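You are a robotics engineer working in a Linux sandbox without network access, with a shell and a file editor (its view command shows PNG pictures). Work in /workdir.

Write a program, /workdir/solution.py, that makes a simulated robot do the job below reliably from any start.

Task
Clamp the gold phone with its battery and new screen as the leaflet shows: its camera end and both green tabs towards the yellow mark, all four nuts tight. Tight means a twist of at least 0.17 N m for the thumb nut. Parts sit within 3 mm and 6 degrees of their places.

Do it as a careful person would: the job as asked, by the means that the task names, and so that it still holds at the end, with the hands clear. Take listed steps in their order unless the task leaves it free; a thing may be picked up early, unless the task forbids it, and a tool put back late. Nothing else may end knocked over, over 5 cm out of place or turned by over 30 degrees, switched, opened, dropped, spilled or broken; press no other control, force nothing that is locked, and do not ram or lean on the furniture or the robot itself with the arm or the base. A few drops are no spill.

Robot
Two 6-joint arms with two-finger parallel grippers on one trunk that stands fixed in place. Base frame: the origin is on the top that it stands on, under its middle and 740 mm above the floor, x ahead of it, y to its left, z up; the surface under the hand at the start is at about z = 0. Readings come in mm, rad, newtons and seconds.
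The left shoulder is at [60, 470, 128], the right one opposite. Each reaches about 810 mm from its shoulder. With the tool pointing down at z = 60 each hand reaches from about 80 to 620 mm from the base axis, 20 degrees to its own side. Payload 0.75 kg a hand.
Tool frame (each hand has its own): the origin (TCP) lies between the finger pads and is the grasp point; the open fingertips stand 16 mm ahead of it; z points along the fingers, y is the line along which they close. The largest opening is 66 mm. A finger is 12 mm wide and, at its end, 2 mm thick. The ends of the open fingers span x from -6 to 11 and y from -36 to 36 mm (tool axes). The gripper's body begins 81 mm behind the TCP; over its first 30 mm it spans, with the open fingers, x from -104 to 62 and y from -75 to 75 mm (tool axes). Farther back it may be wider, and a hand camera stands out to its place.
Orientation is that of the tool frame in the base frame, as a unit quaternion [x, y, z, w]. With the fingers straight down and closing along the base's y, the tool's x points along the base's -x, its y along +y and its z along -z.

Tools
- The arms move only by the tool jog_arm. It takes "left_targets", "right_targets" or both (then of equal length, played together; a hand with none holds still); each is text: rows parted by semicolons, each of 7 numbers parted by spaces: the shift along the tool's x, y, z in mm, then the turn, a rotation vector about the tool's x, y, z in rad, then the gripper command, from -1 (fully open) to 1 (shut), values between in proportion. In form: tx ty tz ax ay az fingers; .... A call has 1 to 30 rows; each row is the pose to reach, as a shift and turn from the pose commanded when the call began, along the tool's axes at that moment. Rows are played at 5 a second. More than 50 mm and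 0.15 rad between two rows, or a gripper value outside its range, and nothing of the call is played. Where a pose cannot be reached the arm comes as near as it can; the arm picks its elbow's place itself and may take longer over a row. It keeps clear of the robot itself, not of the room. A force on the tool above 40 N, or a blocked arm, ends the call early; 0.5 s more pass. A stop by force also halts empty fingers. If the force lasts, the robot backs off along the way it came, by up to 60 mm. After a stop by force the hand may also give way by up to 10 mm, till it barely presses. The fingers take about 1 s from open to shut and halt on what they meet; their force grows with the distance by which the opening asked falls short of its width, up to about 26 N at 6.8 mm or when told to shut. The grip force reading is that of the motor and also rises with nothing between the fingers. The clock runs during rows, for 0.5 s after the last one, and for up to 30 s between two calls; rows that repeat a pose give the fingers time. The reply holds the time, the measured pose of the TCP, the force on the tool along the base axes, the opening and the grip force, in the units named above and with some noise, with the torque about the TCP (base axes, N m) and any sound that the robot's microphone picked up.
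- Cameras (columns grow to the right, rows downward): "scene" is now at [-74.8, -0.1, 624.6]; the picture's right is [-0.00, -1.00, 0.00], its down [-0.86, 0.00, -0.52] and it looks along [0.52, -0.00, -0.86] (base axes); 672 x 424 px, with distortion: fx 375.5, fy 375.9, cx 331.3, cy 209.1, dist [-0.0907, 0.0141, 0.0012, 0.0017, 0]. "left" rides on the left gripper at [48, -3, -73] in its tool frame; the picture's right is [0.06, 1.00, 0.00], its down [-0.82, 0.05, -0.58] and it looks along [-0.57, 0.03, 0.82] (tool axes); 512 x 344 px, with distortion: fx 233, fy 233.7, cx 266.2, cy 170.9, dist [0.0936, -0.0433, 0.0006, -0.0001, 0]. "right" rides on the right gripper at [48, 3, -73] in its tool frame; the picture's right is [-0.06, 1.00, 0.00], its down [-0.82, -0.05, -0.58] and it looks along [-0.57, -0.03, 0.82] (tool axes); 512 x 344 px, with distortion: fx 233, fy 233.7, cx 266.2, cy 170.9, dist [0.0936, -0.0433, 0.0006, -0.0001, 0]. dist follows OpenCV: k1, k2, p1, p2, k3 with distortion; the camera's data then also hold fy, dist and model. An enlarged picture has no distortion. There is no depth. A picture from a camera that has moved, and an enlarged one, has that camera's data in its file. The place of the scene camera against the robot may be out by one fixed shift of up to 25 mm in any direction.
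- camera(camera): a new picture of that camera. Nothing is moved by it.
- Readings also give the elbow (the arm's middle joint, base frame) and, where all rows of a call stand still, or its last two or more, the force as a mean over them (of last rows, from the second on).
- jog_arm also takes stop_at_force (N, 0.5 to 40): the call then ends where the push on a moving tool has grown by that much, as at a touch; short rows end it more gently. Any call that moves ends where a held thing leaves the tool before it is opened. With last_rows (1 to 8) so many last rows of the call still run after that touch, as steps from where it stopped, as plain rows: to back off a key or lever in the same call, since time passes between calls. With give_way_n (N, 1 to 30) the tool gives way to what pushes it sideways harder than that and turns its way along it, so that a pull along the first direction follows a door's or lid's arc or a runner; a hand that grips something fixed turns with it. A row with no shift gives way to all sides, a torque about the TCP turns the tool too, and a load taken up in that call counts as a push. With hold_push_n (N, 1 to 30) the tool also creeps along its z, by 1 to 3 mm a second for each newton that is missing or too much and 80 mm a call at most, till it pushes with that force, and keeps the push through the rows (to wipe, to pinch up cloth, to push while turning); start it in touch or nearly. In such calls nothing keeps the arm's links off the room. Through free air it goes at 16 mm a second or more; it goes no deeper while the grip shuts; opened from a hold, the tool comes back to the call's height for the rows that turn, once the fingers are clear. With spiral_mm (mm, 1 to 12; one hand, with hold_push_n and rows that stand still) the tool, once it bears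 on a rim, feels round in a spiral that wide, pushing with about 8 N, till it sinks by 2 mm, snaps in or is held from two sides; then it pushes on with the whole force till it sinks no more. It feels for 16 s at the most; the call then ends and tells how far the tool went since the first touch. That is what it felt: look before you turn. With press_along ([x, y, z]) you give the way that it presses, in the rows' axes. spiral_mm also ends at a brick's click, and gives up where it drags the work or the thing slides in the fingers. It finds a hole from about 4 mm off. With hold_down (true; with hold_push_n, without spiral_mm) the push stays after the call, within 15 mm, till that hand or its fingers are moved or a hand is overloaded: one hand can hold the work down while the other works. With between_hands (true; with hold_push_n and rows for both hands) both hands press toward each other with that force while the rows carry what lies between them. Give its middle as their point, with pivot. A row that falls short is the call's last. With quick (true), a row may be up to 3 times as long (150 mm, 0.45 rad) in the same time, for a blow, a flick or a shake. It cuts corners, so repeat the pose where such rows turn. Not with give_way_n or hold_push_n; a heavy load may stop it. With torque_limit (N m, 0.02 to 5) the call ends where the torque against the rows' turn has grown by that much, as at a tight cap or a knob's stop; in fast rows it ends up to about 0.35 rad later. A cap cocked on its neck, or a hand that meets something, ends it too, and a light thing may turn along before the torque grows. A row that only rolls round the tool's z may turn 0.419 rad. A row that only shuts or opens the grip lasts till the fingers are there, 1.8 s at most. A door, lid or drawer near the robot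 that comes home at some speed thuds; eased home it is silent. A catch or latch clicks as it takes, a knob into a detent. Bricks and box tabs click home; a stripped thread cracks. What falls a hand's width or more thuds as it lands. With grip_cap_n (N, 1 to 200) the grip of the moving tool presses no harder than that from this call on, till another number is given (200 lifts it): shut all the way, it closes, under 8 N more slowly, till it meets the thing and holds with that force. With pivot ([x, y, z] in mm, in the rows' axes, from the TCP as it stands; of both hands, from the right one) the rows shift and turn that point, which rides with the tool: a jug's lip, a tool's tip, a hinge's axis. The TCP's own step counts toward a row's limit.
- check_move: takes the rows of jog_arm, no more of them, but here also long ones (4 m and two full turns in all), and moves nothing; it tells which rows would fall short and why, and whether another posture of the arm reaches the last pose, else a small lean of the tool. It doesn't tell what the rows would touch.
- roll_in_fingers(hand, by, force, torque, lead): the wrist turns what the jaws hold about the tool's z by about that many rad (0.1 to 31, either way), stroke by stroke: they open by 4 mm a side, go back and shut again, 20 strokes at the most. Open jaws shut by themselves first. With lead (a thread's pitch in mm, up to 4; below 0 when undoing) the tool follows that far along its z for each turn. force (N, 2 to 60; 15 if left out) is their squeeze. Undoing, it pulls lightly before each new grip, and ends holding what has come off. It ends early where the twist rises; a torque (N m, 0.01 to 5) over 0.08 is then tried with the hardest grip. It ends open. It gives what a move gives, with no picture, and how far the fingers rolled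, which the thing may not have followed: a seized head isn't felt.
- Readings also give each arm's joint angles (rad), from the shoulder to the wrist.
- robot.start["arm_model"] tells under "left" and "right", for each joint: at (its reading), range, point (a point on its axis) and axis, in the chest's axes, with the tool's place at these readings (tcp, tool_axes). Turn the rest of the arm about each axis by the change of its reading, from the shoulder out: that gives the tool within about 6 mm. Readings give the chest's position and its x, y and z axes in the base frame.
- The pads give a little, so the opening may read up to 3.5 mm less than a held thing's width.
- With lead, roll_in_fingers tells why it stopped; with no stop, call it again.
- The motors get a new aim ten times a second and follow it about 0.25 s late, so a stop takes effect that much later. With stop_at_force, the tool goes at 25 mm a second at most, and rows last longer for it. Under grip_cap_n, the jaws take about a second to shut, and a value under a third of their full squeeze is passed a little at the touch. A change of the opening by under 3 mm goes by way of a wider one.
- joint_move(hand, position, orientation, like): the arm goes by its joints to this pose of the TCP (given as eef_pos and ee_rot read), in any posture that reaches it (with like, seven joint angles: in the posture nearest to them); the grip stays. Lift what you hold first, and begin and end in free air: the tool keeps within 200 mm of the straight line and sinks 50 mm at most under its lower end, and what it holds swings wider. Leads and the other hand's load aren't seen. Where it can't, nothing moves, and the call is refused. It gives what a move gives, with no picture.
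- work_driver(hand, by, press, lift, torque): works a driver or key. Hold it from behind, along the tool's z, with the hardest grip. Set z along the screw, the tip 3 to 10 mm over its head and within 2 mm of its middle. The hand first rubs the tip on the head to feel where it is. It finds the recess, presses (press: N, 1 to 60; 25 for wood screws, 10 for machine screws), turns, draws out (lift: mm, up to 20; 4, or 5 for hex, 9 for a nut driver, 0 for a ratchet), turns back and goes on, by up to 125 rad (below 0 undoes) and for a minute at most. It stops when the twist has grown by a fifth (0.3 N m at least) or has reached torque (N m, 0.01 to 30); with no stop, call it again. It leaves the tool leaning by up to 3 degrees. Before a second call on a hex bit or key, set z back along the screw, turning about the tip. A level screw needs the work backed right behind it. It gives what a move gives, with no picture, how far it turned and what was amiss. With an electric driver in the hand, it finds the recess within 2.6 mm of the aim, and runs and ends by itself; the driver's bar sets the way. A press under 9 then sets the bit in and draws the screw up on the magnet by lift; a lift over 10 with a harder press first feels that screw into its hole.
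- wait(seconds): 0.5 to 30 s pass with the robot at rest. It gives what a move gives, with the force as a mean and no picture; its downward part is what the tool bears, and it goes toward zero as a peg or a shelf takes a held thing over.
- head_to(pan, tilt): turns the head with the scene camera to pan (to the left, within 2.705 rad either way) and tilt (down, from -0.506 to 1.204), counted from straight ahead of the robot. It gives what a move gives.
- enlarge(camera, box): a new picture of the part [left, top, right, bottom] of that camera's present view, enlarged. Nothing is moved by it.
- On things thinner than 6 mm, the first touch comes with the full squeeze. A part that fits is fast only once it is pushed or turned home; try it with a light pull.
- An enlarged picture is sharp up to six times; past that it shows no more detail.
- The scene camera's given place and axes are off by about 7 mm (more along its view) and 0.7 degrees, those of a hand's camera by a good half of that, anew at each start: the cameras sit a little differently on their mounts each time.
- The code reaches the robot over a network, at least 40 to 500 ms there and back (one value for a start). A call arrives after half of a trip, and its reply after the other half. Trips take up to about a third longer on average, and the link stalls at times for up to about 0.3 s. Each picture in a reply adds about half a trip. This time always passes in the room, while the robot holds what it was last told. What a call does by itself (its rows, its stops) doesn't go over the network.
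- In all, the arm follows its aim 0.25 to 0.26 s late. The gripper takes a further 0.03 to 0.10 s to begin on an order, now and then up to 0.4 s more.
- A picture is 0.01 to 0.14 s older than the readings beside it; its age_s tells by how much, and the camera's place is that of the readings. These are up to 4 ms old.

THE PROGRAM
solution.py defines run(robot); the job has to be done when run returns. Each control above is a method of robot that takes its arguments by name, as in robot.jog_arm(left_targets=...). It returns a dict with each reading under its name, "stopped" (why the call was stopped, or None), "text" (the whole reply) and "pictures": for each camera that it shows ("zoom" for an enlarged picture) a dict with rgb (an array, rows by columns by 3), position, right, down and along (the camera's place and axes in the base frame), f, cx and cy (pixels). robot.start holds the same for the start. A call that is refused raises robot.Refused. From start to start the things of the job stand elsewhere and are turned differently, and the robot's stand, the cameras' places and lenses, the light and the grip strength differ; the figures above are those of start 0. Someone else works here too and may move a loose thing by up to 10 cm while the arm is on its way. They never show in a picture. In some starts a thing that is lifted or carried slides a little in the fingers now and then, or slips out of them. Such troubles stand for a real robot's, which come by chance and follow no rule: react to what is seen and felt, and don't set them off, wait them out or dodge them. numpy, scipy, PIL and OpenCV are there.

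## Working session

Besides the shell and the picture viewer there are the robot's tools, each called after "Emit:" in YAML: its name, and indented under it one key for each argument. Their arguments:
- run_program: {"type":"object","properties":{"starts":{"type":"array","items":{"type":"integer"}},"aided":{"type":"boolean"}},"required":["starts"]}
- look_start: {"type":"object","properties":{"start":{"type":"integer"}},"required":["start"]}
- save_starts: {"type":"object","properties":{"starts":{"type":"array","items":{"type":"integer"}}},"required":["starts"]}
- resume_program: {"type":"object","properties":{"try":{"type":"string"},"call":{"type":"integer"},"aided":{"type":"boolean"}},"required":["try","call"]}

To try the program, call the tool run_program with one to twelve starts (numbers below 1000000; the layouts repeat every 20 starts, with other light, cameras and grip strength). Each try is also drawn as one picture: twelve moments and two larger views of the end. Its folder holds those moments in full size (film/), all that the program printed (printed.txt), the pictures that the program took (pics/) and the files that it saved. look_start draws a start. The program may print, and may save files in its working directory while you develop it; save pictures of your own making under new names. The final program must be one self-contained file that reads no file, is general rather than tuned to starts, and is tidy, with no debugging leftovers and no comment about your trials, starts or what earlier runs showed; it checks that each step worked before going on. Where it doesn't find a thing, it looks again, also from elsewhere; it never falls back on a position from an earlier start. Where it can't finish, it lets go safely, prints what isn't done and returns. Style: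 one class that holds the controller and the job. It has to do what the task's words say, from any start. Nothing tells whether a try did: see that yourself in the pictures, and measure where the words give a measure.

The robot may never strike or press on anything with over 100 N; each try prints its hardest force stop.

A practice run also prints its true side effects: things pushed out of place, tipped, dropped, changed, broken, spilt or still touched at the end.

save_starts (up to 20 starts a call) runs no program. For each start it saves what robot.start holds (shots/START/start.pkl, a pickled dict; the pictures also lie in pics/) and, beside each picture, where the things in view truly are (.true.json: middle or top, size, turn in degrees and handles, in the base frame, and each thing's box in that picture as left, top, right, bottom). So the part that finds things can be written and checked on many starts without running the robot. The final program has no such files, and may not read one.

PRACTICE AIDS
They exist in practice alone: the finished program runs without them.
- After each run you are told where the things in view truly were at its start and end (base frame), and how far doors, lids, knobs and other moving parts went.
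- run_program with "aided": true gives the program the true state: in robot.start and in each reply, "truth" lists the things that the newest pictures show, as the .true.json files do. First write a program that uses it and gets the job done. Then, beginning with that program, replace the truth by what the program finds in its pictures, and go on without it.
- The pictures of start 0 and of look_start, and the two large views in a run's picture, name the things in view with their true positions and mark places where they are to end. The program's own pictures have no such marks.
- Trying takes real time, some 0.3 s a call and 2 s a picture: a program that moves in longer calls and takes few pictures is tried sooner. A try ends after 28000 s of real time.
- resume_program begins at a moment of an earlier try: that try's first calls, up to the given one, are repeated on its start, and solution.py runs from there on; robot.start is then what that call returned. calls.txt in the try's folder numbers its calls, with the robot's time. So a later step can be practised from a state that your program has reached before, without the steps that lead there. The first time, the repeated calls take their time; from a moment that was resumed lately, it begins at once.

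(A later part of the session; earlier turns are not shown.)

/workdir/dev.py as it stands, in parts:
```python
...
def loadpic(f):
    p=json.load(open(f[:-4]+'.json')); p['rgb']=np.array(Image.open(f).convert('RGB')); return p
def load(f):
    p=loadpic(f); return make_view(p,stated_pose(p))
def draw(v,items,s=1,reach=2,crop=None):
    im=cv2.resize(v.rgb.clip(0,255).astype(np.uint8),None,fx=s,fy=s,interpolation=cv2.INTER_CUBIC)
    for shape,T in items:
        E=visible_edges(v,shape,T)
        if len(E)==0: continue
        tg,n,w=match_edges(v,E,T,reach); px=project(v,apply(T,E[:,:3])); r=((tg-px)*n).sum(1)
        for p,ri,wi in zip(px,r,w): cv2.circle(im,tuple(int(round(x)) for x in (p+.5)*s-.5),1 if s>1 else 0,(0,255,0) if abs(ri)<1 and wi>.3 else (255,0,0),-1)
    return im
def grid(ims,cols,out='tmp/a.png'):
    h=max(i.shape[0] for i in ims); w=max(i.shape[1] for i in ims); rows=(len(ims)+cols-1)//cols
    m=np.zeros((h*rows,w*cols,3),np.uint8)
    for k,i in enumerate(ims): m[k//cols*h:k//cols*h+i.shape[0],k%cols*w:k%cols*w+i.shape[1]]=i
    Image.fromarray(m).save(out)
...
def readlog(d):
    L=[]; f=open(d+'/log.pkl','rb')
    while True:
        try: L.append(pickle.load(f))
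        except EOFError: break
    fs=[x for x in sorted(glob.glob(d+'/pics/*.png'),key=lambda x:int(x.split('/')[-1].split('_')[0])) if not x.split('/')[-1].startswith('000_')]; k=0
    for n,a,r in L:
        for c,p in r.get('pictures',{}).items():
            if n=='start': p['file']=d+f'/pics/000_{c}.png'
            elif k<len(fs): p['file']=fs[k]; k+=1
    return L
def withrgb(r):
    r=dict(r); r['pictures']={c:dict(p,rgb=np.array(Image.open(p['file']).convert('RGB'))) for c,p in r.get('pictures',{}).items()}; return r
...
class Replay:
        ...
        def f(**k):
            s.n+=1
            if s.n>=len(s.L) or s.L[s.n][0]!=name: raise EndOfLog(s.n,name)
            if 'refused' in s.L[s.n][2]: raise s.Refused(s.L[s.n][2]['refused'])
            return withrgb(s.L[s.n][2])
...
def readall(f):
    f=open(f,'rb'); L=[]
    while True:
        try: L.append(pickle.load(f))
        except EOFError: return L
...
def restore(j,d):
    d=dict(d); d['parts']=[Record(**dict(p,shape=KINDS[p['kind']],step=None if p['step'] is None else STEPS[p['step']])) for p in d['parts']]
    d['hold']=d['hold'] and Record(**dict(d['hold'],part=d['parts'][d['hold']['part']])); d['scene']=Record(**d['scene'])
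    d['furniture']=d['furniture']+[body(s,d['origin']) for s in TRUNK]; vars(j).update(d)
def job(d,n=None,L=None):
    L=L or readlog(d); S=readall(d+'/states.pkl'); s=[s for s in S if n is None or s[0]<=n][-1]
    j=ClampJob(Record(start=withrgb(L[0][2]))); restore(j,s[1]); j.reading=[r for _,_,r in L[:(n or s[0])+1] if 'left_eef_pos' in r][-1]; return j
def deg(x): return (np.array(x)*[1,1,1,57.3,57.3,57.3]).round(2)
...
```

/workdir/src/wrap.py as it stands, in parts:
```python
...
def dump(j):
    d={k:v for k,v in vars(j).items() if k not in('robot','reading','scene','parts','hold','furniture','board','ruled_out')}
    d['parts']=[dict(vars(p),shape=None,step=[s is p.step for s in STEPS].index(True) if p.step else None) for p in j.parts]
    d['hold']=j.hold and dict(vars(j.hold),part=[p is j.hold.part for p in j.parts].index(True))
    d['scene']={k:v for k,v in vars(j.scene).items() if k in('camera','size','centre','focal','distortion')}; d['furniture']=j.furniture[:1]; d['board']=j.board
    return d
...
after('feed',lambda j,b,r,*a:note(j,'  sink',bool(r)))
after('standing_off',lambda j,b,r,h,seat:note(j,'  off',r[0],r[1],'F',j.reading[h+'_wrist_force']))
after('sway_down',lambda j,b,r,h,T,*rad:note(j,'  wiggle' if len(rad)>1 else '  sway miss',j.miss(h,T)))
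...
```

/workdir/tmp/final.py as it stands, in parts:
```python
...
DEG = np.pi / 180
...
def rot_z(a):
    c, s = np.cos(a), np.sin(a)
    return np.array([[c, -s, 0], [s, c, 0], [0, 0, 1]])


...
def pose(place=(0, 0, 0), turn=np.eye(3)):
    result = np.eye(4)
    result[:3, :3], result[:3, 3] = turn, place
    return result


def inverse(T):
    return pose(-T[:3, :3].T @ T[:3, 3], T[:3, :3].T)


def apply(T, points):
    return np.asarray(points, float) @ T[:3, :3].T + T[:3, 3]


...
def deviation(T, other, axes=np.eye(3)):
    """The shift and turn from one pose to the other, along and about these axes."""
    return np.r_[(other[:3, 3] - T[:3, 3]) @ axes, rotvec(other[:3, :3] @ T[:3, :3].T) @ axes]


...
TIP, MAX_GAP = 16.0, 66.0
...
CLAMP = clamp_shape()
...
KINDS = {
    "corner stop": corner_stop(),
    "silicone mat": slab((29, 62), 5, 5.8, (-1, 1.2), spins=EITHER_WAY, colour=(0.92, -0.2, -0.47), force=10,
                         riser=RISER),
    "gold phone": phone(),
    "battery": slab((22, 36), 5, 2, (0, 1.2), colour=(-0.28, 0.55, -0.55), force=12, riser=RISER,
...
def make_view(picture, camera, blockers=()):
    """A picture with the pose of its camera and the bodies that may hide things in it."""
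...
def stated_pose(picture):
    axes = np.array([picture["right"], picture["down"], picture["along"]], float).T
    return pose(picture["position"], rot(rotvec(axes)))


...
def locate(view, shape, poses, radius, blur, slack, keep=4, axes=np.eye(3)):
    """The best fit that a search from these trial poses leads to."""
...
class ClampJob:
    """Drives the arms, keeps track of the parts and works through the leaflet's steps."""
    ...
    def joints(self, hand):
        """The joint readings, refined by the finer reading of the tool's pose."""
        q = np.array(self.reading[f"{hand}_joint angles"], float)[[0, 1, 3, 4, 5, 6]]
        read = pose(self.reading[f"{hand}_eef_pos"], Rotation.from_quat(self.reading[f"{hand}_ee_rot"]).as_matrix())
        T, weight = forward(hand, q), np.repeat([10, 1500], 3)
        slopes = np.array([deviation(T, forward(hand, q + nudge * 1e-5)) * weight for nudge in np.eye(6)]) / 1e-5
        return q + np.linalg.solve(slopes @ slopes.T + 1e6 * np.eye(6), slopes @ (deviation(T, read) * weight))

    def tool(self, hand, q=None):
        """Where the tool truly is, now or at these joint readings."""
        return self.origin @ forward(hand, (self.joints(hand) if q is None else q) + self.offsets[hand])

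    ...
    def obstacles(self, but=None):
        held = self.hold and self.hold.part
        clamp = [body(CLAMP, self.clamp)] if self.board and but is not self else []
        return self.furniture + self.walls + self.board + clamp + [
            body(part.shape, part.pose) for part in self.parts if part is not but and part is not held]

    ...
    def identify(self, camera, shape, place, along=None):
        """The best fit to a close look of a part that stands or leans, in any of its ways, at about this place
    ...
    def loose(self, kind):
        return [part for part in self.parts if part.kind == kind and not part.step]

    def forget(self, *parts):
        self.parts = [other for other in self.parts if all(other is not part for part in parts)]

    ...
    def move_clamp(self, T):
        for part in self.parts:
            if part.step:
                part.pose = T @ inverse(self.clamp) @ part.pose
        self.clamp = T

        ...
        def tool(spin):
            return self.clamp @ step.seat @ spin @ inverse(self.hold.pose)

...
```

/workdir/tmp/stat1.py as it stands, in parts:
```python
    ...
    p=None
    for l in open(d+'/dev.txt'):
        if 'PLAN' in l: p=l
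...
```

```bash
cd /workdir && cp tmp/final_v1.py solution.py && ./sum.sh 33 127 | cut -c1-1500; ./sum.sh 33 129 | cut -c1-1500; sed -n 100,150p src/c_parts.py
```

```text
127  s0.11 S20 |62 0r:w~v |85 1r:w~v |108 2l:w~v |132 3r c3 stage: |149 3l:w~v |175 4l:~v |197 5l:~v |222 6l:XXv |261 7l:~v |284 8l:~v |306 9l t12 L12:wv |330 10l c1 L16:~v |353 11r c4 stage: |368 11l L15:~v |391 12l:w~v |415 13r c1 L15:~v |438 14l: s0.54~v |463 15r c3 L30:~v |485 16l: <498 seat stopped in row 8 (left hand): the held thing lef> s0.27 S20 |505 16r L15: s0.40 <514 seat stopped in row 1 (right hand): the held thing le> s0.28 S20 |521 16r L15:wvoooooooO |589 17r c2 L30:vooooooO |651 18r c1 L15:vooooooO |732 19r c5 t90 L47:wvooooooO.-0.5 .-0.38 ..-0.41 ..-0.42  END 829 1771s
129  s0.12 S20 |62 0r:w~v |85 1r:~v |110 2r c3 stage: |125 2l:~v |147 3r c5 L16 stage: |165 3l:~v |188 4l:~v |208 5l:~v |229 6l: <243 settle stopped in row 8 (left hand): the held thing l> S20 |249 7l:~v |270 8l:~v |291 9l t12 L12: s0.47wv |310 10r c1 L15:~v |332 11r c7 L15 stage: |352 11l:~v |377 12l:w~v |398 13l L15:w~v |421 14r c1 t33:w~v |448 15r c1 L15:~v |469 16r L15:vooooooO |531 17r c2 L30:voooooooO |596 18r c1 L15:vooooooO |665 19r c1 L15:wvooooooO........-0.5 .-0.42 .-0.44 .-0.4  END 762 1807s

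def ring():
    edges = rim(circle(9, count=36), 9.4, 1) + rim(circle(9, count=36), 0.6, -1)
    edges += rim(circle(3.45, count=16), 9.3, 1, flat=True) + rim(circle(3.45, count=16), 0.7, -1, flat=True)
    return make_kind([post(9, 0, 10)], edges, [(0, 0, 9, 0, 10)], spins=turns(24) + [turn @ FLIP for turn in turns(24)],
                     stances=[np.eye(3), rot_x(90 * DEG)], colour=(0.47, -0.75, -0.3), force=20,
                     grips=grips(18, (0, 0, 5), (0, 0, 5), (1.5, 3.5)))


def thumb_nut():
    edges = rim(circle(12, count=36), 13.7, 1) + rim(circle(12, count=36), 4.7, -1) + rim(circle(6.7), 0.7, -1)
    edges += rim(circle(3.2, count=16), 13.7, 1, flat=True) + rim(circle(4.1, count=16), 0.7, -1, flat=True)
    return make_kind([post(12, 4.7, 14), post(6.7, 0, 4.7)], edges, [(0, 0, 12, 4.7, 13.7)], spins=turns(24),
                     stances=[np.eye(3), rot_x(90 * DEG), FLIP], colour=(0.22, -0.85, -0.5), force=20, twin=FLIP,
                     grips=grips(24, (0, 0, 9), (0, 0, 5), (0, 3), ANY_LEAN, pad=(0.5, 0, TIP)))


KINDS = {
    "corner stop": corner_stop(),
    "silicone mat": slab((29, 62), 5, 5.8, (-1, 1.2), spins=EITHER_WAY, colour=(0.92, -0.2, -0.47), force=10,
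                         riser=RISER),
    "gold phone": phone(),
    "battery": slab((22, 36), 5, 2, (0, 1.2), colour=(-0.28, 0.55, -0.55), force=12, riser=RISER,
                    spots=[((0, 31.5, 5), (0, -33, 5), 1, GREEN)]),
    "new screen": slab((29, 62), 3, 5.8, (-2.5, -0.7, 0.7), pattern(rectangle(24.6, 47, 0, (0, -1.1)), 3, -1),
                       colour=(0, 0, -1.15), patch=(25, 47), force=12, riser=RISER,
                       spots=[((-17.5, 53.5, 3), (17.5, -54, 3), 1, GREEN)]),
    "foam pad": slab((29, 62), 8, 5.8, (1.5, 3.5), spins=EITHER_WAY, colour=(-0.6, -0.42, -0.29), force=6,
                     riser=RISER),
    "pressure plate": pressure_plate(),
    "cross bar": cross_bar(),
    "buffer ring": ring(),
    "thumb nut": thumb_nut(),
}


def make_steps():
    """The leaflet's steps: a part, its seat on the clamp, how far above that it must fit in, how low the
    fingertips can follow it and how far above its seat it comes to rest on a thread."""
    steps = [("corner stop", pose((27.8 * u, 60.7 * v, PLATE_TOP), turn), PIN_TOP)
             for (u, v), turn in zip(QUARTERS, turns(4))]
    steps += [("silicone mat", pose((0, 0, 20)), 48), ("gold phone", pose((0, 0, 25)), 48),
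              ("battery", pose((0, BAY, 28)), 33), ("new screen", pose((0, 0, 33)), 48),
              ("foam pad", pose((0, 0, 36)), 48), ("pressure plate", pose((0, 0, 44)), 48)]
    steps += [("cross bar", pose((0, y, COLLAR_TOP), rot_z(90 * DEG)), STUD_TOP) for y in (-30, 30)]
    steps += [("buffer ring", pose((*stud, COLLAR_TOP + 10)), STUD_TOP) for stud in STUDS]
    steps += [("thumb nut", pose((*STUDS[k], COLLAR_TOP + 20)), STUD_TOP) for k in (0, 2, 1, 3)]
    floors = {"silicone mat": 26, "gold phone": 26, "battery": 33.6, "new screen": 33.6, "foam pad": 36.6}
    return [Record(kind=kind, seat=seat, entry=top - seat[2, 3], floor=floors.get(kind, seat[2, 3] + 0.5),
                   lead_in=6 * (kind == "thumb nut")) for kind, seat, top in steps]
```

```bash
cd /workdir && grep -n "STUD_TOP\b\|^STUDS\|COLLAR_TOP =\|^TIP\|HAND_LENGTH =\|^PAD" src/a_core.py src/b_shapes.py src/c_parts.py | head; sed -n '/^def within_reach/,/^def /p;/^def sag_and_play/,/^def /p' src/a_core.py; sed -n 60,100p dev.py; ./sum.sh 33 129 612 632
```

```text
src/a_core.py:118:UPPER_ARM, FOREARM, HAND_LENGTH = np.array([59.55, 0.0, 300.0]), 300.0, 199.8
src/a_core.py:122:TIP, MAX_GAP = 16.0, 66.0
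src/b_shapes.py:139:RISER, PLATE_TOP, PIN_TOP, COLLAR_TOP, STUD_TOP = 8.0, 20.0, 31.9, 52.6, 82.7
src/b_shapes.py:140:STUDS = [(52.0 * u, 30.0 * v) for u, v in QUARTERS]
src/b_shapes.py:149:        lumps += [post(7, PLATE_TOP, COLLAR_TOP, stud), post(3, COLLAR_TOP, STUD_TOP - 0.5, stud)]
src/b_shapes.py:150:        tubes += [(*stud, 7, PLATE_TOP, COLLAR_TOP), (*stud, 3, COLLAR_TOP, STUD_TOP - 1)]
src/b_shapes.py:151:        edges += rim(circle(7, stud, 14), COLLAR_TOP, 1) + rim(circle(2, stud, 8), STUD_TOP, 1)
src/c_parts.py:7:PAD = np.array([3.0, 0.0, TIP])
src/c_parts.py:9:TIPS = [np.eye(3)] + [turn(a * DEG) for turn in (rot_x, rot_y) for a in (15, -15)]
src/c_parts.py:144:    steps += [("cross bar", pose((0, y, COLLAR_TOP), rot_z(90 * DEG)), STUD_TOP) for y in (-30, 30)]
def within_reach(hand, T, reach=598.0):
    """The pose, drawn level towards the shoulder as far as it takes to reach it."""
    wrist = T[:3, 3] - T[:3, 2] * HAND_LENGTH - SHOULDER[hand]
    excess = np.hypot(*wrist[:2]) - np.sqrt(max(reach ** 2 - wrist[2] ** 2, 0))
    return pose(-max(excess, 0) * unit(wrist * (1, 1, 0))) @ T


def sag_and_play(q):
def sag_and_play(q):
    """How far each joint sags under the arm's weight, and how far it trails a command that moves."""
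    pitch = q[1] + q[2]
    elbow = 3.67 * np.sin(pitch) + 0.8 * (np.sin(pitch) * np.cos(q[4]) + np.cos(pitch) * np.sin(q[4]) * np.cos(q[3]))
    shoulder = elbow + 6.78 * np.sin(q[1] + ELBOW_STRAIGHT)
    return (np.array([0, 2.55 * shoulder, 2.8 * elbow, 0, 0, 0]) * 1e-3,
            np.array([6, 3 + 1.3 * abs(shoulder), 9.5, 4, 3, 7]) * 1e-3)


class Replay:
    class Refused(Exception): pass
    def __init__(s,d): s.L=readlog(d); s.start=withrgb(s.L[0][2]); s.n=0
    def __getattr__(s,name):
        def f(**k):
            s.n+=1
            if s.n>=len(s.L) or s.L[s.n][0]!=name: raise EndOfLog(s.n,name)
            if 'refused' in s.L[s.n][2]: raise s.Refused(s.L[s.n][2]['refused'])
            return withrgb(s.L[s.n][2])
        return f
def readall(f):
    f=open(f,'rb'); L=[]
    while True:
        try: L.append(pickle.load(f))
        except EOFError: return L
def picture(L,n): return list(withrgb(L[n][2])['pictures'].values())[0]
def showfits(d,ns,cols=3,s=1,extra=[]):
    L=readlog(d); ims=[]
    for n,kind,T0,T,cam,tool,gap,held,score in readall(d+'/fits.pkl'):
        if n in ns:
            v=make_view(picture(L,n),cam,[body(fingers(round(gap)),tool)]); im=draw(v,[(KINDS[kind],T)]+extra,2); cv2.putText(im,f'{n} {score:.2f}',(4,24),0,.9,(255,255,0),2); ims.append(cv2.resize(im,None,fx=s/2,fy=s/2,interpolation=cv2.INTER_AREA))
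    grid(ims,cols)
def startkey(n): return tuple(pickle.load(open(f'shots/{n}/start.pkl','rb'))['right_eef_pos'])
def restore(j,d):
    d=dict(d); d['parts']=[Record(**dict(p,shape=KINDS[p['kind']],step=None if p['step'] is None else STEPS[p['step']])) for p in d['parts']]
    d['hold']=d['hold'] and Record(**dict(d['hold'],part=d['parts'][d['hold']['part']])); d['scene']=Record(**d['scene'])
    d['furniture']=d['furniture']+[body(s,d['origin']) for s in TRUNK]; vars(j).update(d)
def job(d,n=None,L=None):
    L=L or readlog(d); S=readall(d+'/states.pkl'); s=[s for s in S if n is None or s[0]<=n][-1]
    j=ClampJob(Record(start=withrgb(L[0][2]))); restore(j,s[1]); j.reading=[r for _,_,r in L[:(n or s[0])+1] if 'left_eef_pos' in r][-1]; return j
def deg(x): return (np.array(x)*[1,1,1,57.3,57.3,57.3]).round(2)
def closefits(d,ns,L=None,s=3,half=75):
    L=L or readlog(d); ims=[]
    for n,kind,T0,T,cam,tool,gap,held,score in readall(d+'/fits.pkl'):
        if n in ns:
            v=make_view(picture(L,n),cam,[body(fingers(round(gap)),tool)]); im=draw(v,[(KINDS[kind],T)],s)
            c=(project(v,apply(T,KINDS[kind].middle))*s).astype(int).clip(half*s,np.array(im.shape[1::-1])-half*s); im=im[c[1]-half*s:c[1]+half*s,c[0]-half*s:c[0]+half*s].copy()
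            cv2.putText(im,f'{d[-2:]} {n} {score:.2f}',(4,24),0,.7,(255,255,0),2); ims.append(im)
    return ims
613 settle False 4 miss [-0.52 0.76 -1.32] trim [0.66 -0.81 -1.33]
615 sight thumb nut score 0.81 n 52 [-0.3 0.1 0.1 -0.1 0.4 0.]
615 off [-0.4 -0.78 5.91] 6.04 F [-0.8, -2.0, 0.0]
615 sink True
616 fingers 30 gap 30.3 force 0.0
618 sight thumb nut score 0.76 n 55 [-0.4 -0.1 -0. 0.1 0.4 -0.]
622 sight thumb nut score 0.73 n 51 [-0.4 -0.7 0.1 0.1 0.1 -0.]
622 nut height 6.08
625 settle True 3 miss [0.45 0.42 -1.27] trim [0.37 0.66 0.64]
626 fingers 0 gap 22.2 force 33.0
628 STROKE left 5.49 tq -0.1 gap 22.2 
630 sight thumb nut score 0.71 n 49 [-0.2 1. -1.7 1.4 -0.1 -0.]
630 nut height 4.35
129 
```

```bash
cd /workdir && cat > tmp/s1.py <<'E'
from dev import *
import re
rows=[]
for d in sorted(glob.glob('runs/02[6-9]_start*')+glob.glob('runs/030_start*')+glob.glob('runs/033_start*')):
    if not os.path.exists(d+'/log.pkl'): continue
    L=readlog(d); lines=open(d+'/dev.txt').read().split('\n')
    ev=[(int(m[1]),m[2]) for m in (re.match(r'\[(\d+) [^\]]*\] *(.*)',l) for l in lines) if m]
    S=readall(d+'/states.pkl'); F={f[0]:f for f in readall(d+'/fits.pkl')}
    for i,(n,t) in enumerate(ev):
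        if t.startswith('nut height') and float(t.split()[-1])>5 and any(e[1].startswith('STROKE') for e in ev[i:i+4]):
            k=[e for e in ev[i:i+4] if e[1].startswith('STROKE')][0]; hand=k[1].split()[1]; ns=k[0]
            j=ClampJob(Record(start=withrgb(L[0][2]) if 0 else L[0][2])); restore(j,[s for s in S if s[0]<=n][-1][1])
            nut=F[n][3][:3,3]; out=[]
            for c in (ns-3,ns-2,ns-1,ns,ns+1):
                r=L[c][2]
                if 'left_eef_pos' not in r: out.append(np.full(3,np.nan)); continue
                j.reading=r; T=j.tool(hand); out.append(apply(T,(0,0,TIP))-nut-(0,0,3.5))
                if c==ns-1: q=j.joints(hand); ln=np.degrees(np.arccos(-T[2,2])); f=r[hand+'_wrist_force']
            after=[e for e in ev[i+1:i+8] if e[1].startswith(('nut height','SETBACK'))][0][1]
            rows.append((q[2],d[5:],n,hand[0],nut[:2].round(),ln,out,after,t.split()[-1],f))
rows.sort(key=lambda r:r[0])
print(len(rows))
for r in rows[:26]+rows[26::14]: print(f'{r[0]:.2f}',r[1].replace('start',''),r[2],r[3],f'L{r[5]:.1f}',' '.join('(%.1f %.1f %.1f)'%tuple(o) for o in r[6]),r[8],r[7][-5:])
print([ (r[1],r[2],round(r[0],2),r[7]) for r in rows if not r[7].startswith('nut') or float(r[7].split()[-1])>5.2])
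E
python3 -m tmp.s1
```

```text
183
0.54 030_100 653 l L2.8 (0.9 -0.5 0.4) (0.2 0.4 1.4) (0.3 0.2 4.6) (0.5 0.4 1.2) (1.0 -0.1 2.8) 6.41  5.35
0.54 029_84 672 l L1.1 (0.4 0.2 1.7) (0.4 0.1 1.7) (0.3 0.2 1.7) (0.2 0.1 0.9) (0.0 1.4 -2.1) 5.04  3.78
0.54 030_104 650 l L2.1 (0.3 0.4 0.2) (0.2 -2.0 -0.5) (0.2 -1.9 5.1) (1.2 -1.1 2.0) (-0.0 -0.5 1.4) 6.62  6.79
0.55 030_100 662 l L2.8 (-0.5 -0.7 2.1) (0.4 -1.1 1.9) (0.4 -1.1 1.9) (0.4 -0.6 1.5) (0.9 -0.3 1.7) 5.35  4.01
0.55 030_104 658 l L1.6 (nan nan nan) (0.2 0.2 1.7) (0.3 0.0 1.7) (0.8 0.5 1.1) (1.9 -1.0 -0.9) 6.79  5.19
0.55 030_107 634 l L1.2 (-0.5 -0.4 -0.1) (-0.1 -0.1 3.6) (-0.2 -1.0 3.4) (0.4 -0.2 1.1) (1.2 -1.5 2.1) 6.07  4.91
0.55 029_94 549 l L0.5 (0.1 -0.9 -0.3) (0.6 -0.7 3.8) (0.7 -0.5 2.6) (0.9 -0.4 1.9) (1.4 -1.1 2.8) 5.45  5.08
0.55 030_96 659 l L0.5 (0.3 -0.4 -1.0) (0.1 1.2 3.9) (0.3 1.0 3.9) (-0.5 0.2 3.2) (-0.3 -0.2 -0.5) 5.22 t 3.9
0.55 026_44 629 l L1.3 (nan nan nan) (0.4 -0.7 -4.0) (-0.3 -0.2 -0.4) (0.2 0.3 -0.8) (1.2 -1.0 -1.5) 6.19  5.76
0.56 029_85 631 l L2.8 (1.1 -0.6 1.6) (1.0 -2.1 -0.2) (1.1 -2.4 -0.2) (2.1 -0.9 -1.4) (1.9 -0.5 -2.7) 6.29  4.43
0.56 029_84 665 l L1.8 (0.9 -0.3 1.3) (-0.1 -0.2 3.8) (0.1 -0.7 3.4) (1.2 -0.3 2.3) (1.1 0.4 2.4) 5.94  5.04
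0.56 026_44 634 l L1.6 (nan nan nan) (0.6 -1.1 -1.0) (0.6 -1.1 -1.0) (1.1 -0.4 -1.7) (1.7 -1.0 1.6) 5.76  5.06
0.56 029_93 745 l L3.4 (nan nan nan) (0.3 0.0 2.1) (0.6 -0.2 2.1) (1.1 0.5 1.1) (1.2 0.5 1.2) 6.46  4.59
0.56 029_93 738 l L3.2 (1.4 -0.9 0.8) (0.2 -0.2 1.4) (0.4 -0.7 1.2) (0.6 -0.3 1.1) (1.2 -1.1 1.6) 6.94  6.46
0.56 026_59 578 l L1.3 (0.5 0.6 -0.1) (0.3 -0.4 0.0) (0.3 -0.4 0.0) (0.4 -0.4 -0.5) (0.3 -0.6 -0.8) 5.94  4.61
0.56 029_94 555 l L0.4 (-0.4 -0.0 -0.1) (0.6 -0.7 -0.8) (0.6 -0.8 -0.8) (0.6 -0.5 -1.4) (1.4 -1.3 -1.1) 5.08 t 3.9
0.56 033_127 686 l L1.0 (-0.9 -1.2 -1.8) (0.0 0.1 0.5) (0.2 -0.3 0.4) (0.5 0.2 -0.3) (1.4 -0.4 -6.1) 7.37 t 3.8
0.56 030_105 597 l L1.9 (-0.2 -0.3 -1.2) (0.4 0.2 -2.1) (0.3 0.3 -2.2) (0.2 0.1 -2.4) (0.0 -0.2 -2.2) 5.36  4.25
0.56 030_99 580 l L1.2 (nan nan nan) (0.5 0.1 -1.5) (0.5 -0.0 -1.5) (0.2 0.1 -2.0) (0.1 0.7 -3.9) 5.5  4.28
0.57 029_92 728 l L3.8 (0.8 -0.1 0.2) (0.4 -0.4 1.8) (0.6 -0.6 1.8) (1.7 0.6 0.4) (2.1 -0.1 -2.7) 10.59  8.01
0.57 026_50 623 l L1.5 (0.7 1.1 -3.6) (-0.8 -0.0 -3.2) (-0.3 -0.3 -3.4) (-0.3 0.4 -3.9) (0.7 -1.6 -1.9) 8.03  5.57
0.57 029_89 645 l L2.9 (nan nan nan) (0.5 -0.2 2.7) (0.4 -0.4 2.6) (0.7 -0.2 1.7) (1.0 0.0 -0.1) 5.53  4.33
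0.57 030_104 663 l L1.8 (-0.9 0.5 -4.2) (-0.2 0.3 3.6) (-0.1 0.3 3.5) (-0.2 0.1 2.9) (0.9 -0.5 4.1) 5.19  4.17
0.57 033_129 622 l L2.7 (1.0 -0.2 -1.2) (-0.0 1.2 0.6) (0.4 0.8 0.2) (-0.2 0.2 -0.3) (0.6 0.1 3.2) 6.08  4.35
0.57 029_90 615 l L1.0 (-0.1 0.1 -1.4) (-0.0 0.4 -0.6) (0.1 0.3 -0.6) (-0.2 0.2 -1.7) (0.9 -1.1 -3.6) 5.97 t 4.6
0.57 030_96 651 l L1.2 (-0.2 -0.2 1.8) (0.1 -1.0 2.0) (0.2 -1.1 2.1) (1.0 -0.6 1.1) (0.6 -0.1 2.6) 5.7  5.22
0.57 030_96 643 l L1.8 (0.3 -0.8 -2.2) (-0.3 -1.9 2.9) (-0.4 -1.9 2.9) (2.0 -0.5 1.8) (2.1 -1.3 -4.0) 5.4 t 5.7
0.58 029_91 642 l L2.1 (nan nan nan) (0.4 -0.3 0.4) (0.4 -0.4 0.3) (0.7 -0.1 0.1) (1.0 -1.4 0.2) 5.85  5.01
0.58 026_49 669 l L2.8 (0.6 -0.5 -0.7) (0.3 -0.3 -0.7) (0.4 -0.3 -0.7) (0.3 -0.2 -1.2) (1.2 -0.7 -3.5) 5.97  5.75
0.91 030_102 581 l L0.1 (nan nan nan) (-0.1 0.4 0.8) (-0.1 0.4 0.8) (-0.4 0.1 0.1) (-0.1 -0.8 0.4) 5.22  4.11
0.97 029_92 657 l L0.6 (0.3 -1.4 -2.0) (0.5 -1.3 -2.2) (0.8 -1.0 -2.1) (1.3 -0.1 -2.9) (0.9 -0.7 -2.0) 5.73  4.79
1.06 029_86 499 l L0.1 (1.0 0.4 -0.2) (-0.1 0.5 -0.0) (-0.1 0.5 -0.0) (0.3 0.1 -0.9) (0.4 -0.2 -0.8) 5.4  4.18
1.10 026_55 462 l L0.1 (-0.3 -0.2 -1.2) (-0.3 0.6 -0.9) (0.0 0.2 -1.0) (0.7 -0.6 -1.6) (0.6 -0.6 -1.3) 5.86  4.16
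1.12 029_87 540 l L0.1 (-0.4 -0.2 0.5) (0.1 -1.0 0.1) (0.1 -1.1 0.1) (0.4 -0.8 -0.8) (-0.8 0.9 -0.1) 5.12  4.76
1.26 030_97 516 l L0.4 (nan nan nan) (0.1 -1.5 -0.3) (0.1 -1.5 -0.3) (1.3 -1.2 -1.0) (0.8 -1.0 -1.1) 5.36  4.79
1.39 026_53 695 l L0.1 (-0.5 0.0 -0.7) (-0.1 -0.2 -0.6) (-0.2 -0.2 -0.6) (-0.1 0.1 -1.5) (0.4 -0.0 -1.5) 6.74  5.94
1.41 029_85 711 l L0.4 (nan nan nan) (0.2 -1.1 0.7) (0.2 -1.0 0.7) (0.8 -0.6 -0.1) (0.4 -0.0 0.1) 5.32  4.71
1.56 026_57 680 l L0.2 (0.1 1.1 -1.2) (0.0 0.9 -0.9) (0.2 0.7 -1.0) (-0.7 0.5 -1.7) (0.7 -0.8 -1.7) 5.43  4.68
[('030_start100', 653, np.float64(0.54), 'nut height 5.35'), ('030_start104', 650, np.float64(0.54), 'nut height 6.79'), ('026_start44', 629, np.float64(0.55), 'nut height 5.76'), ('029_start93', 738, np.float64(0.56), 'nut height 6.46'), ('029_start92', 728, np.float64(0.57), 'nut height 8.01'), ('026_start50', 623, np.float64(0.57), 'nut height 5.57'), ('030_start96', 651, np.float64(0.57), 'nut height 5.22'), ('030_start96', 643, np.float64(0.57), 'nut height 5.7'), ('029_start90', 607, np.float64(0.57), 'nut height 5.97'), ('030_start99', 563, np.float64(0.57), 'nut height 5.28'), ('029_start86', 626, np.float64(0.57), 'nut height 5.83'), ('030_start101', 726, np.float64(0.58), 'nut height 5.55'), ('026_start46', 678, np.float64(0.58), 'nut height 6.15'), ('026_start44', 623, np.float64(0.58), 'nut height 6.19'), ('026_start55', 596, np.float64(0.58), 'nut height 5.59'), ('030_start99', 571, np.float64(0.58), 'nut height 5.5'), ('026_start52', 633, np.float64(0.58), 'nut height 5.8'), ('029_start91', 634, np.float64(0.58), 'nut height 5.85'), ('026_start49', 669, np.float64(0.58), 'nut height 5.75'), ('029_start89', 639, np.float64(0.59), 'nut height 5.53'), ('033_start127', 678, np.float64(0.59), 'nut height 7.37'),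 ('030_start101', 719, np.float64(0.59), 'nut height 5.84'), ('030_start97', 633, np.float64(0.86), 'nut height 5.68'), ('030_start102', 575, np.float64(0.92), 'nut height 5.22'), ('026_start55', 528, np.float64(1.0), 'nut height 5.42'), ('030_start100', 515, np.float64(1.06), 'nut height 5.74'), ('026_start53', 493, np.float64(1.07), 'nut height 5.49'), ('029_start93', 590, np.float64(1.07), 'nut height 5.21'), ('029_start86', 493, np.float64(1.08), 'nut height 5.4'), ('030_start105', 465, np.float64(1.1), 'nut height 5.21'), ('029_start85', 493, np.float64(1.1), 'nut height 5.39'), ('030_start98', 581, np.float64(1.25), 'nut height 5.4'), ('030_start97', 510, np.float64(1.26), 'nut height 5.36'), ('030_start103', 465, np.float64(1.29), 'nut height 5.41'), ('026_start53', 695, np.float64(1.39), 'nut height 5.94'), ('029_start93', 808, np.float64(1.39), 'nut height 6.37'), ('029_start93', 814, np.float64(1.39), 'nut height 5.21'), ('029_start92', 807, np.float64(1.39), 'nut height 5.32'), ('030_start105', 665, np.float64(1.41), 'nut height 5.84'), ('026_start45', 777, np.float64(1.41), 'nut height 5.5'), ('029_start85', 703, np.float64(1.41), 'nut height 5.32'), ('029_start91', 710, np.float64(1.42), 'nut height 5.72'), ('029_start90', 682, np.float64(1.43), 'nut height 5.69')]
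```

```bash
cd /workdir && python3 - <<'E'
import glob
from dev import *
d='runs/032_start129'
fs=sorted(glob.glob(d+'/pics/*.png'),key=lambda x:int(x.split('/')[-1].split('_')[0]))
sel=[f for f in fs if 826<=int(f.split('/')[-1].split('_')[0])<=1030]
ims=[]
for f in sel:
    n=int(f.split('/')[-1].split('_')[0]); p=json.load(open(f[:-4]+'.json'))
    im=np.array(Image.open(f).convert('RGB')); s=106/im.shape[1]
    im=cv2.resize(im,None,fx=s,fy=s,interpolation=cv2.INTER_AREA); cv2.putText(im,str(n),(2,10),0,.35,(255,0,0),1); ims.append(im)
grid(ims,12)
E
```

```text
(no output)
```

View /workdir/tmp/a.png

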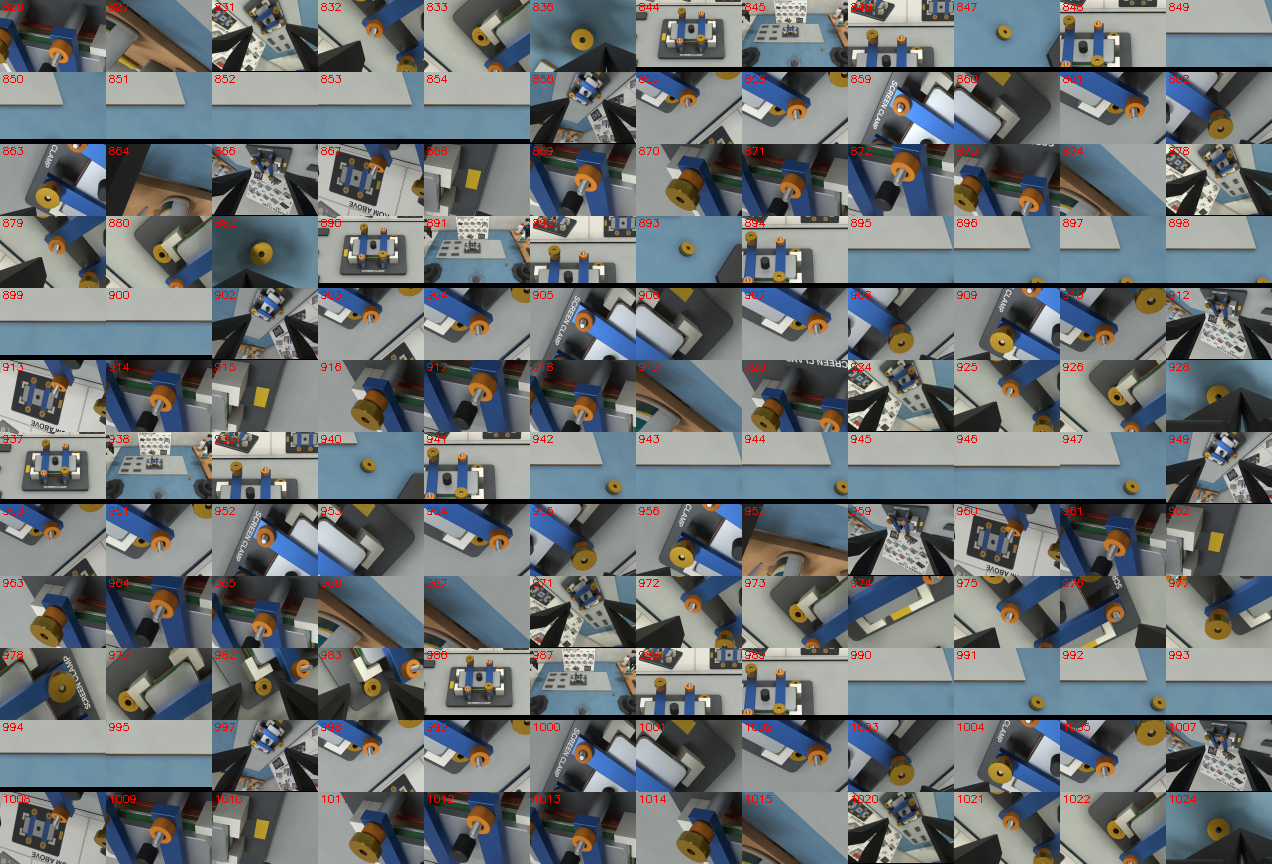

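```bash
cd /workdir && sed -n 1,100p src/c_parts.py
```

```text
# ---------------------------------------------------------------- the parts
# A part's frame has its origin under its middle, with z up as it sits in the clamp.

HALF_TURN, FLIP = rot_z(np.pi), rot_y(np.pi)
EITHER_WAY = [np.eye(3), HALF_TURN, FLIP, FLIP @ HALF_TURN]
PAD = np.array([3.0, 0.0, TIP])
ANY_LEAN = (0, 15, 30, 45, 60, 75, 90, 135)
TIPS = [np.eye(3)] + [turn(a * DEG) for turn in (rot_x, rot_y) for a in (15, -15)]
BAY = -12.0


def grips(width, middle, extent, tips, leans=ANY_LEAN[:7], turn=np.eye(3), cost=0.0, pad=PAD):
    """Ways to take a part across its y axis (after the turn). The pads meet a face with this middle and
    extent; tips: how far above the face's lower edge the fingertips end, the best first."""
    result = []
    for lean, side, (rank, tip) in product(sorted({*leans, *(-lean for lean in leans)}), (0, np.pi), enumerate(tips)):
        tool = rot_y(lean * DEG) @ pointing_down(side)
        place = middle + tool[:, 2] * (abs(tool[:, 2]) @ extent - tip)
        result.append(Record(pose=pose(turn=turn) @ pose(place, tool) @ pose(-np.array(pad)), width=width,
                             cost=cost + 0.5 * rank))
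    return result


def make_kind(lumps, edges, tubes=(), spots=(), spins=(np.eye(3),), stances=(np.eye(3),), twin=HALF_TURN,
              patch=None, riser=0.0, drops=(), **more):
    """spins: the turns that leave it the same; twin: one that nearly does; stances: the ways it can stand;
    colour: that of a patch of this half size, as colour_features gives it; force: how hard to grip it;
    riser: the height of the block that it is likely to lie on; drops: pairs of a steep lean and the stance that
    it falls into from there."""
    shape = make_shape(lumps, edges, tubes, spots, stances=stances, riser=riser, drops=drops, **more)
    shape.twin, *shape.spins = (pose(shape.middle, turn) @ pose(-shape.middle) for turn in (twin, *spins))
    shape.radius = np.linalg.norm(shape.points - shape.middle, axis=1).max()
    shape.patch = np.array(patch or np.ptp(shape.points, axis=0)[:2] / 2)
    shape.small, shape.round = shape.radius < 30, len(spins) > 4
    shape.slack = (8, 8, 1.5 if shape.small else 5, 0.08, 0.08, 0.1)
    shape.landings = [(tip @ stance, stance) for stance, tip in product(stances, TIPS)] + list(drops)
    return shape


def corner_stop():
    def outline(leg):
        return np.array([(0.1, 0.1), (24.9, 0.1), (24.9, leg), (leg, leg), (leg, 24.9), (0.1, 24.9)]) - 12.5

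    holes = ((6.8, -6.8), (-6.8, 6.8))
    edges = rim(outline(9.15), 28, 1, 1.5) + rim(outline(11), 0, -1, 1.5) + uprights(outline(11), 0, 24.2, 1.5)
    edges += line((12.5, -1.5, 24.2), (-1.5, -1.5, 24.2), (0, 1, 0), (0, 0.85, 0.5), 1.5)
    edges += line((-1.5, 12.5, 24.2), (-1.5, -1.5, 24.2), (1, 0, 0), (0.85, 0, 0.5), 1.5)
    edges += [row for hole in holes for row in rim(circle(2.7, hole, 10), 0, -1, polarity=-1, flat=True)]
    leg = np.vstack([block((-12.5, 12.5), (-12.5, -1.5), (0, 24.2)), block((-12.5, 12.5), (-12.5, -3.5), [28])])
    lying, ridge_up = (rot_x(90 * DEG), rot_y(-90 * DEG)), rot_x(90 * DEG) @ rot_z(-135 * DEG)
    across = partial(grips, 25, (-7, 0, 14), (5.5, 0, 14), (7, 11, 14), ANY_LEAN)
    by_ridge = grips(28, (0, -14, 10), (4, 0, 4), (-3,), (0, 20, 40, 48), ridge_up.T, 1)
    return make_kind([leg, leg[:, [1, 0, 2]]], edges, spots=[((*hole, 0), (-7, -7, 0), -1, DARK) for hole in holes],
                     stances=[np.eye(3), *lying, FLIP, ridge_up], grips=across() + across(rot_z(90 * DEG)) + by_ridge,
                     drops=[(stance @ rot_z(a * DEG), stance) for stance, a in zip(lying, (-42, 42))],
                     colour=(0, 0, 0.35), force=20, twin=rot(unit(np.array([1, 1, 0])) * np.pi))


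def slab(half, height, corner, tips, details=(), lumps=(), **more):
    outline = rectangle(half[0] - 0.1, half[1] - 0.25, corner)
    edges = rim(outline, height - 0.5, 1, 3) + rim(outline, 0.5, -1, 3) + list(details)
    extent, more["grips"] = (0, 0, height / 2), more.get("grips", [])
    for share, cost in ((0, 0), (0.3, 2.5), (0.15, 4), (0.65, 5), (0.48, 7)):
        for along in sorted({share * half[1], -share * half[1]}):
            more["grips"] += grips(2 * half[0], (along, 0, height / 2), extent, tips, ANY_LEAN[:3],
                                   rot_z(90 * DEG), cost, (0.5, 0, TIP))
    return make_kind(lumps or [prism(outline, 0, height)], edges, **more)


def pattern(outline, z, polarity=0):
    return rim(outline, z, 1, 3, polarity, True)


def phone():
    marks = pattern(rectangle(23.5, 37.45, 0, (0, BAY)), 8) + pattern(rectangle(25.9, 15.4, 0, (0, 43.4)), 8, -1)
    lumps = [block((-28.9, 28.9), ys, (0, top)) for ys, top in (((-61.7, 61.7), 3), ((-61.7, BAY - 37.5), 8),
                                                                ((BAY + 37.5, 61.7), 8))]
    lumps += [block((23.5 * side, 28.9 * side), (-61.7, 61.7), (0, 8)) for side in (1, -1)]
    return slab((29, 62), 8, 3, (1.5, 4), marks, lumps, colour=(0.17, -0.35, -0.2), force=20, riser=RISER,
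                spots=[((x, y, 8), (x, -55, 8), 1, GREEN) for x in (-23.5, 23.5) for y in (31, 44)])


def cross_bar():
    holes = [row for y in (52, -52) for z, up in ((10, 1), (0, -1))
             for row in rim(circle(3.6, (0, y), 12), z, up, flat=True)]
    along = [grip for x in (-40, -18, 0, 18, 40)
             for grip in grips(20, (x, 0, 5), (0, 0, 5), (2, 4), ANY_LEAN[:4], rot_z(90 * DEG), (x / 28) ** 2)]
    return slab((10, 63), 10, 0, (), holes, spins=EITHER_WAY, stances=[np.eye(3), rot_y(90 * DEG)], grips=along,
                colour=(-0.46, 0.52, -0.65), force=20)


def pressure_plate():
    knob = rim(circle(8.85), 26.8, 1) + pattern(circle(8.85), 8, -1)
    lumps = [prism(rectangle(28.9, 61.75, 5.5), 0, 8), post(9, 8, 27.5)]
    by_knob = [grip for turn in turns(12)[:6] for grip in grips(18, (0, 0, 18), (0, 0, 10), (3,), (0, 15), turn)]
    return slab((29, 62), 8, 5.5, (), knob, lumps, tubes=[(0, 0, 8.85, 8, 27.5)], spins=[np.eye(3), HALF_TURN],
                grips=by_knob, colour=(0, 0, -1.2), patch=(10, 10), force=200)
```

```bash
cd /workdir && cat > tmp/r1.py <<'E'
from dev import *
d='runs/033_start129'; L=readlog(d); j=job(d,596,L)
c='runs/032_start129/pics/'
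p=loadpic(c+'831_right.png'); v=make_view(p,j.origin@stated_pose(p))
trials=[pose((0,0,z),rot_z(a*DEG)) for z in (-20,0,20) for a in (-8,-4,0,4,8)]
fit=locate(v,CLAMP,trials,75,4,(30,30,30,.1,.1,.1)); print(fit.score,deg(deviation(np.eye(4),fit.pose)))
cam=inverse(fit.pose)@v.camera
j.move_clamp(np.eye(4)); loose=j.loose('thumb nut'); print([x.pose[:3,3] for x in loose])
j.forget(loose[0])
ims=[]; 
for name in ('833_zoom',):
    z=make_view(loadpic(c+name+'.png'),cam,j.obstacles())
    j.look=lambda *a,**k:z
    sh=KINDS['thumb nut']
    f,_=j.identify('right',sh,np.array([55,-58,27.]))
    print(f.merit,f.score,f.pose[:3,3],f.pose[:3,2],apply(f.pose,sh.middle))
    ims.append(draw(z,[(sh,f.pose),(CLAMP,np.eye(4))]))
ims+=[np.array(Image.open(c+n+'_zoom.png').convert('RGB')) for n in ('982','983','794')]
grid(ims,2)
pickle.dump(f.pose,open('tmp/nut129.pkl','wb'))
E
python3 -m tmp.r1
```

```text
0.32928905767533956 [ 10.     8.74 -23.09   4.21   0.63   3.19]
[array([-204.8 , -366.66,    0.01]), array([  13.01, -446.02,    0.02])]
0.21309491614311887 0.3184406975971432 [ 62.74 -55.03  31.21] [-0.97 -0.24  0.01] [ 55.95 -56.73  31.27]
```

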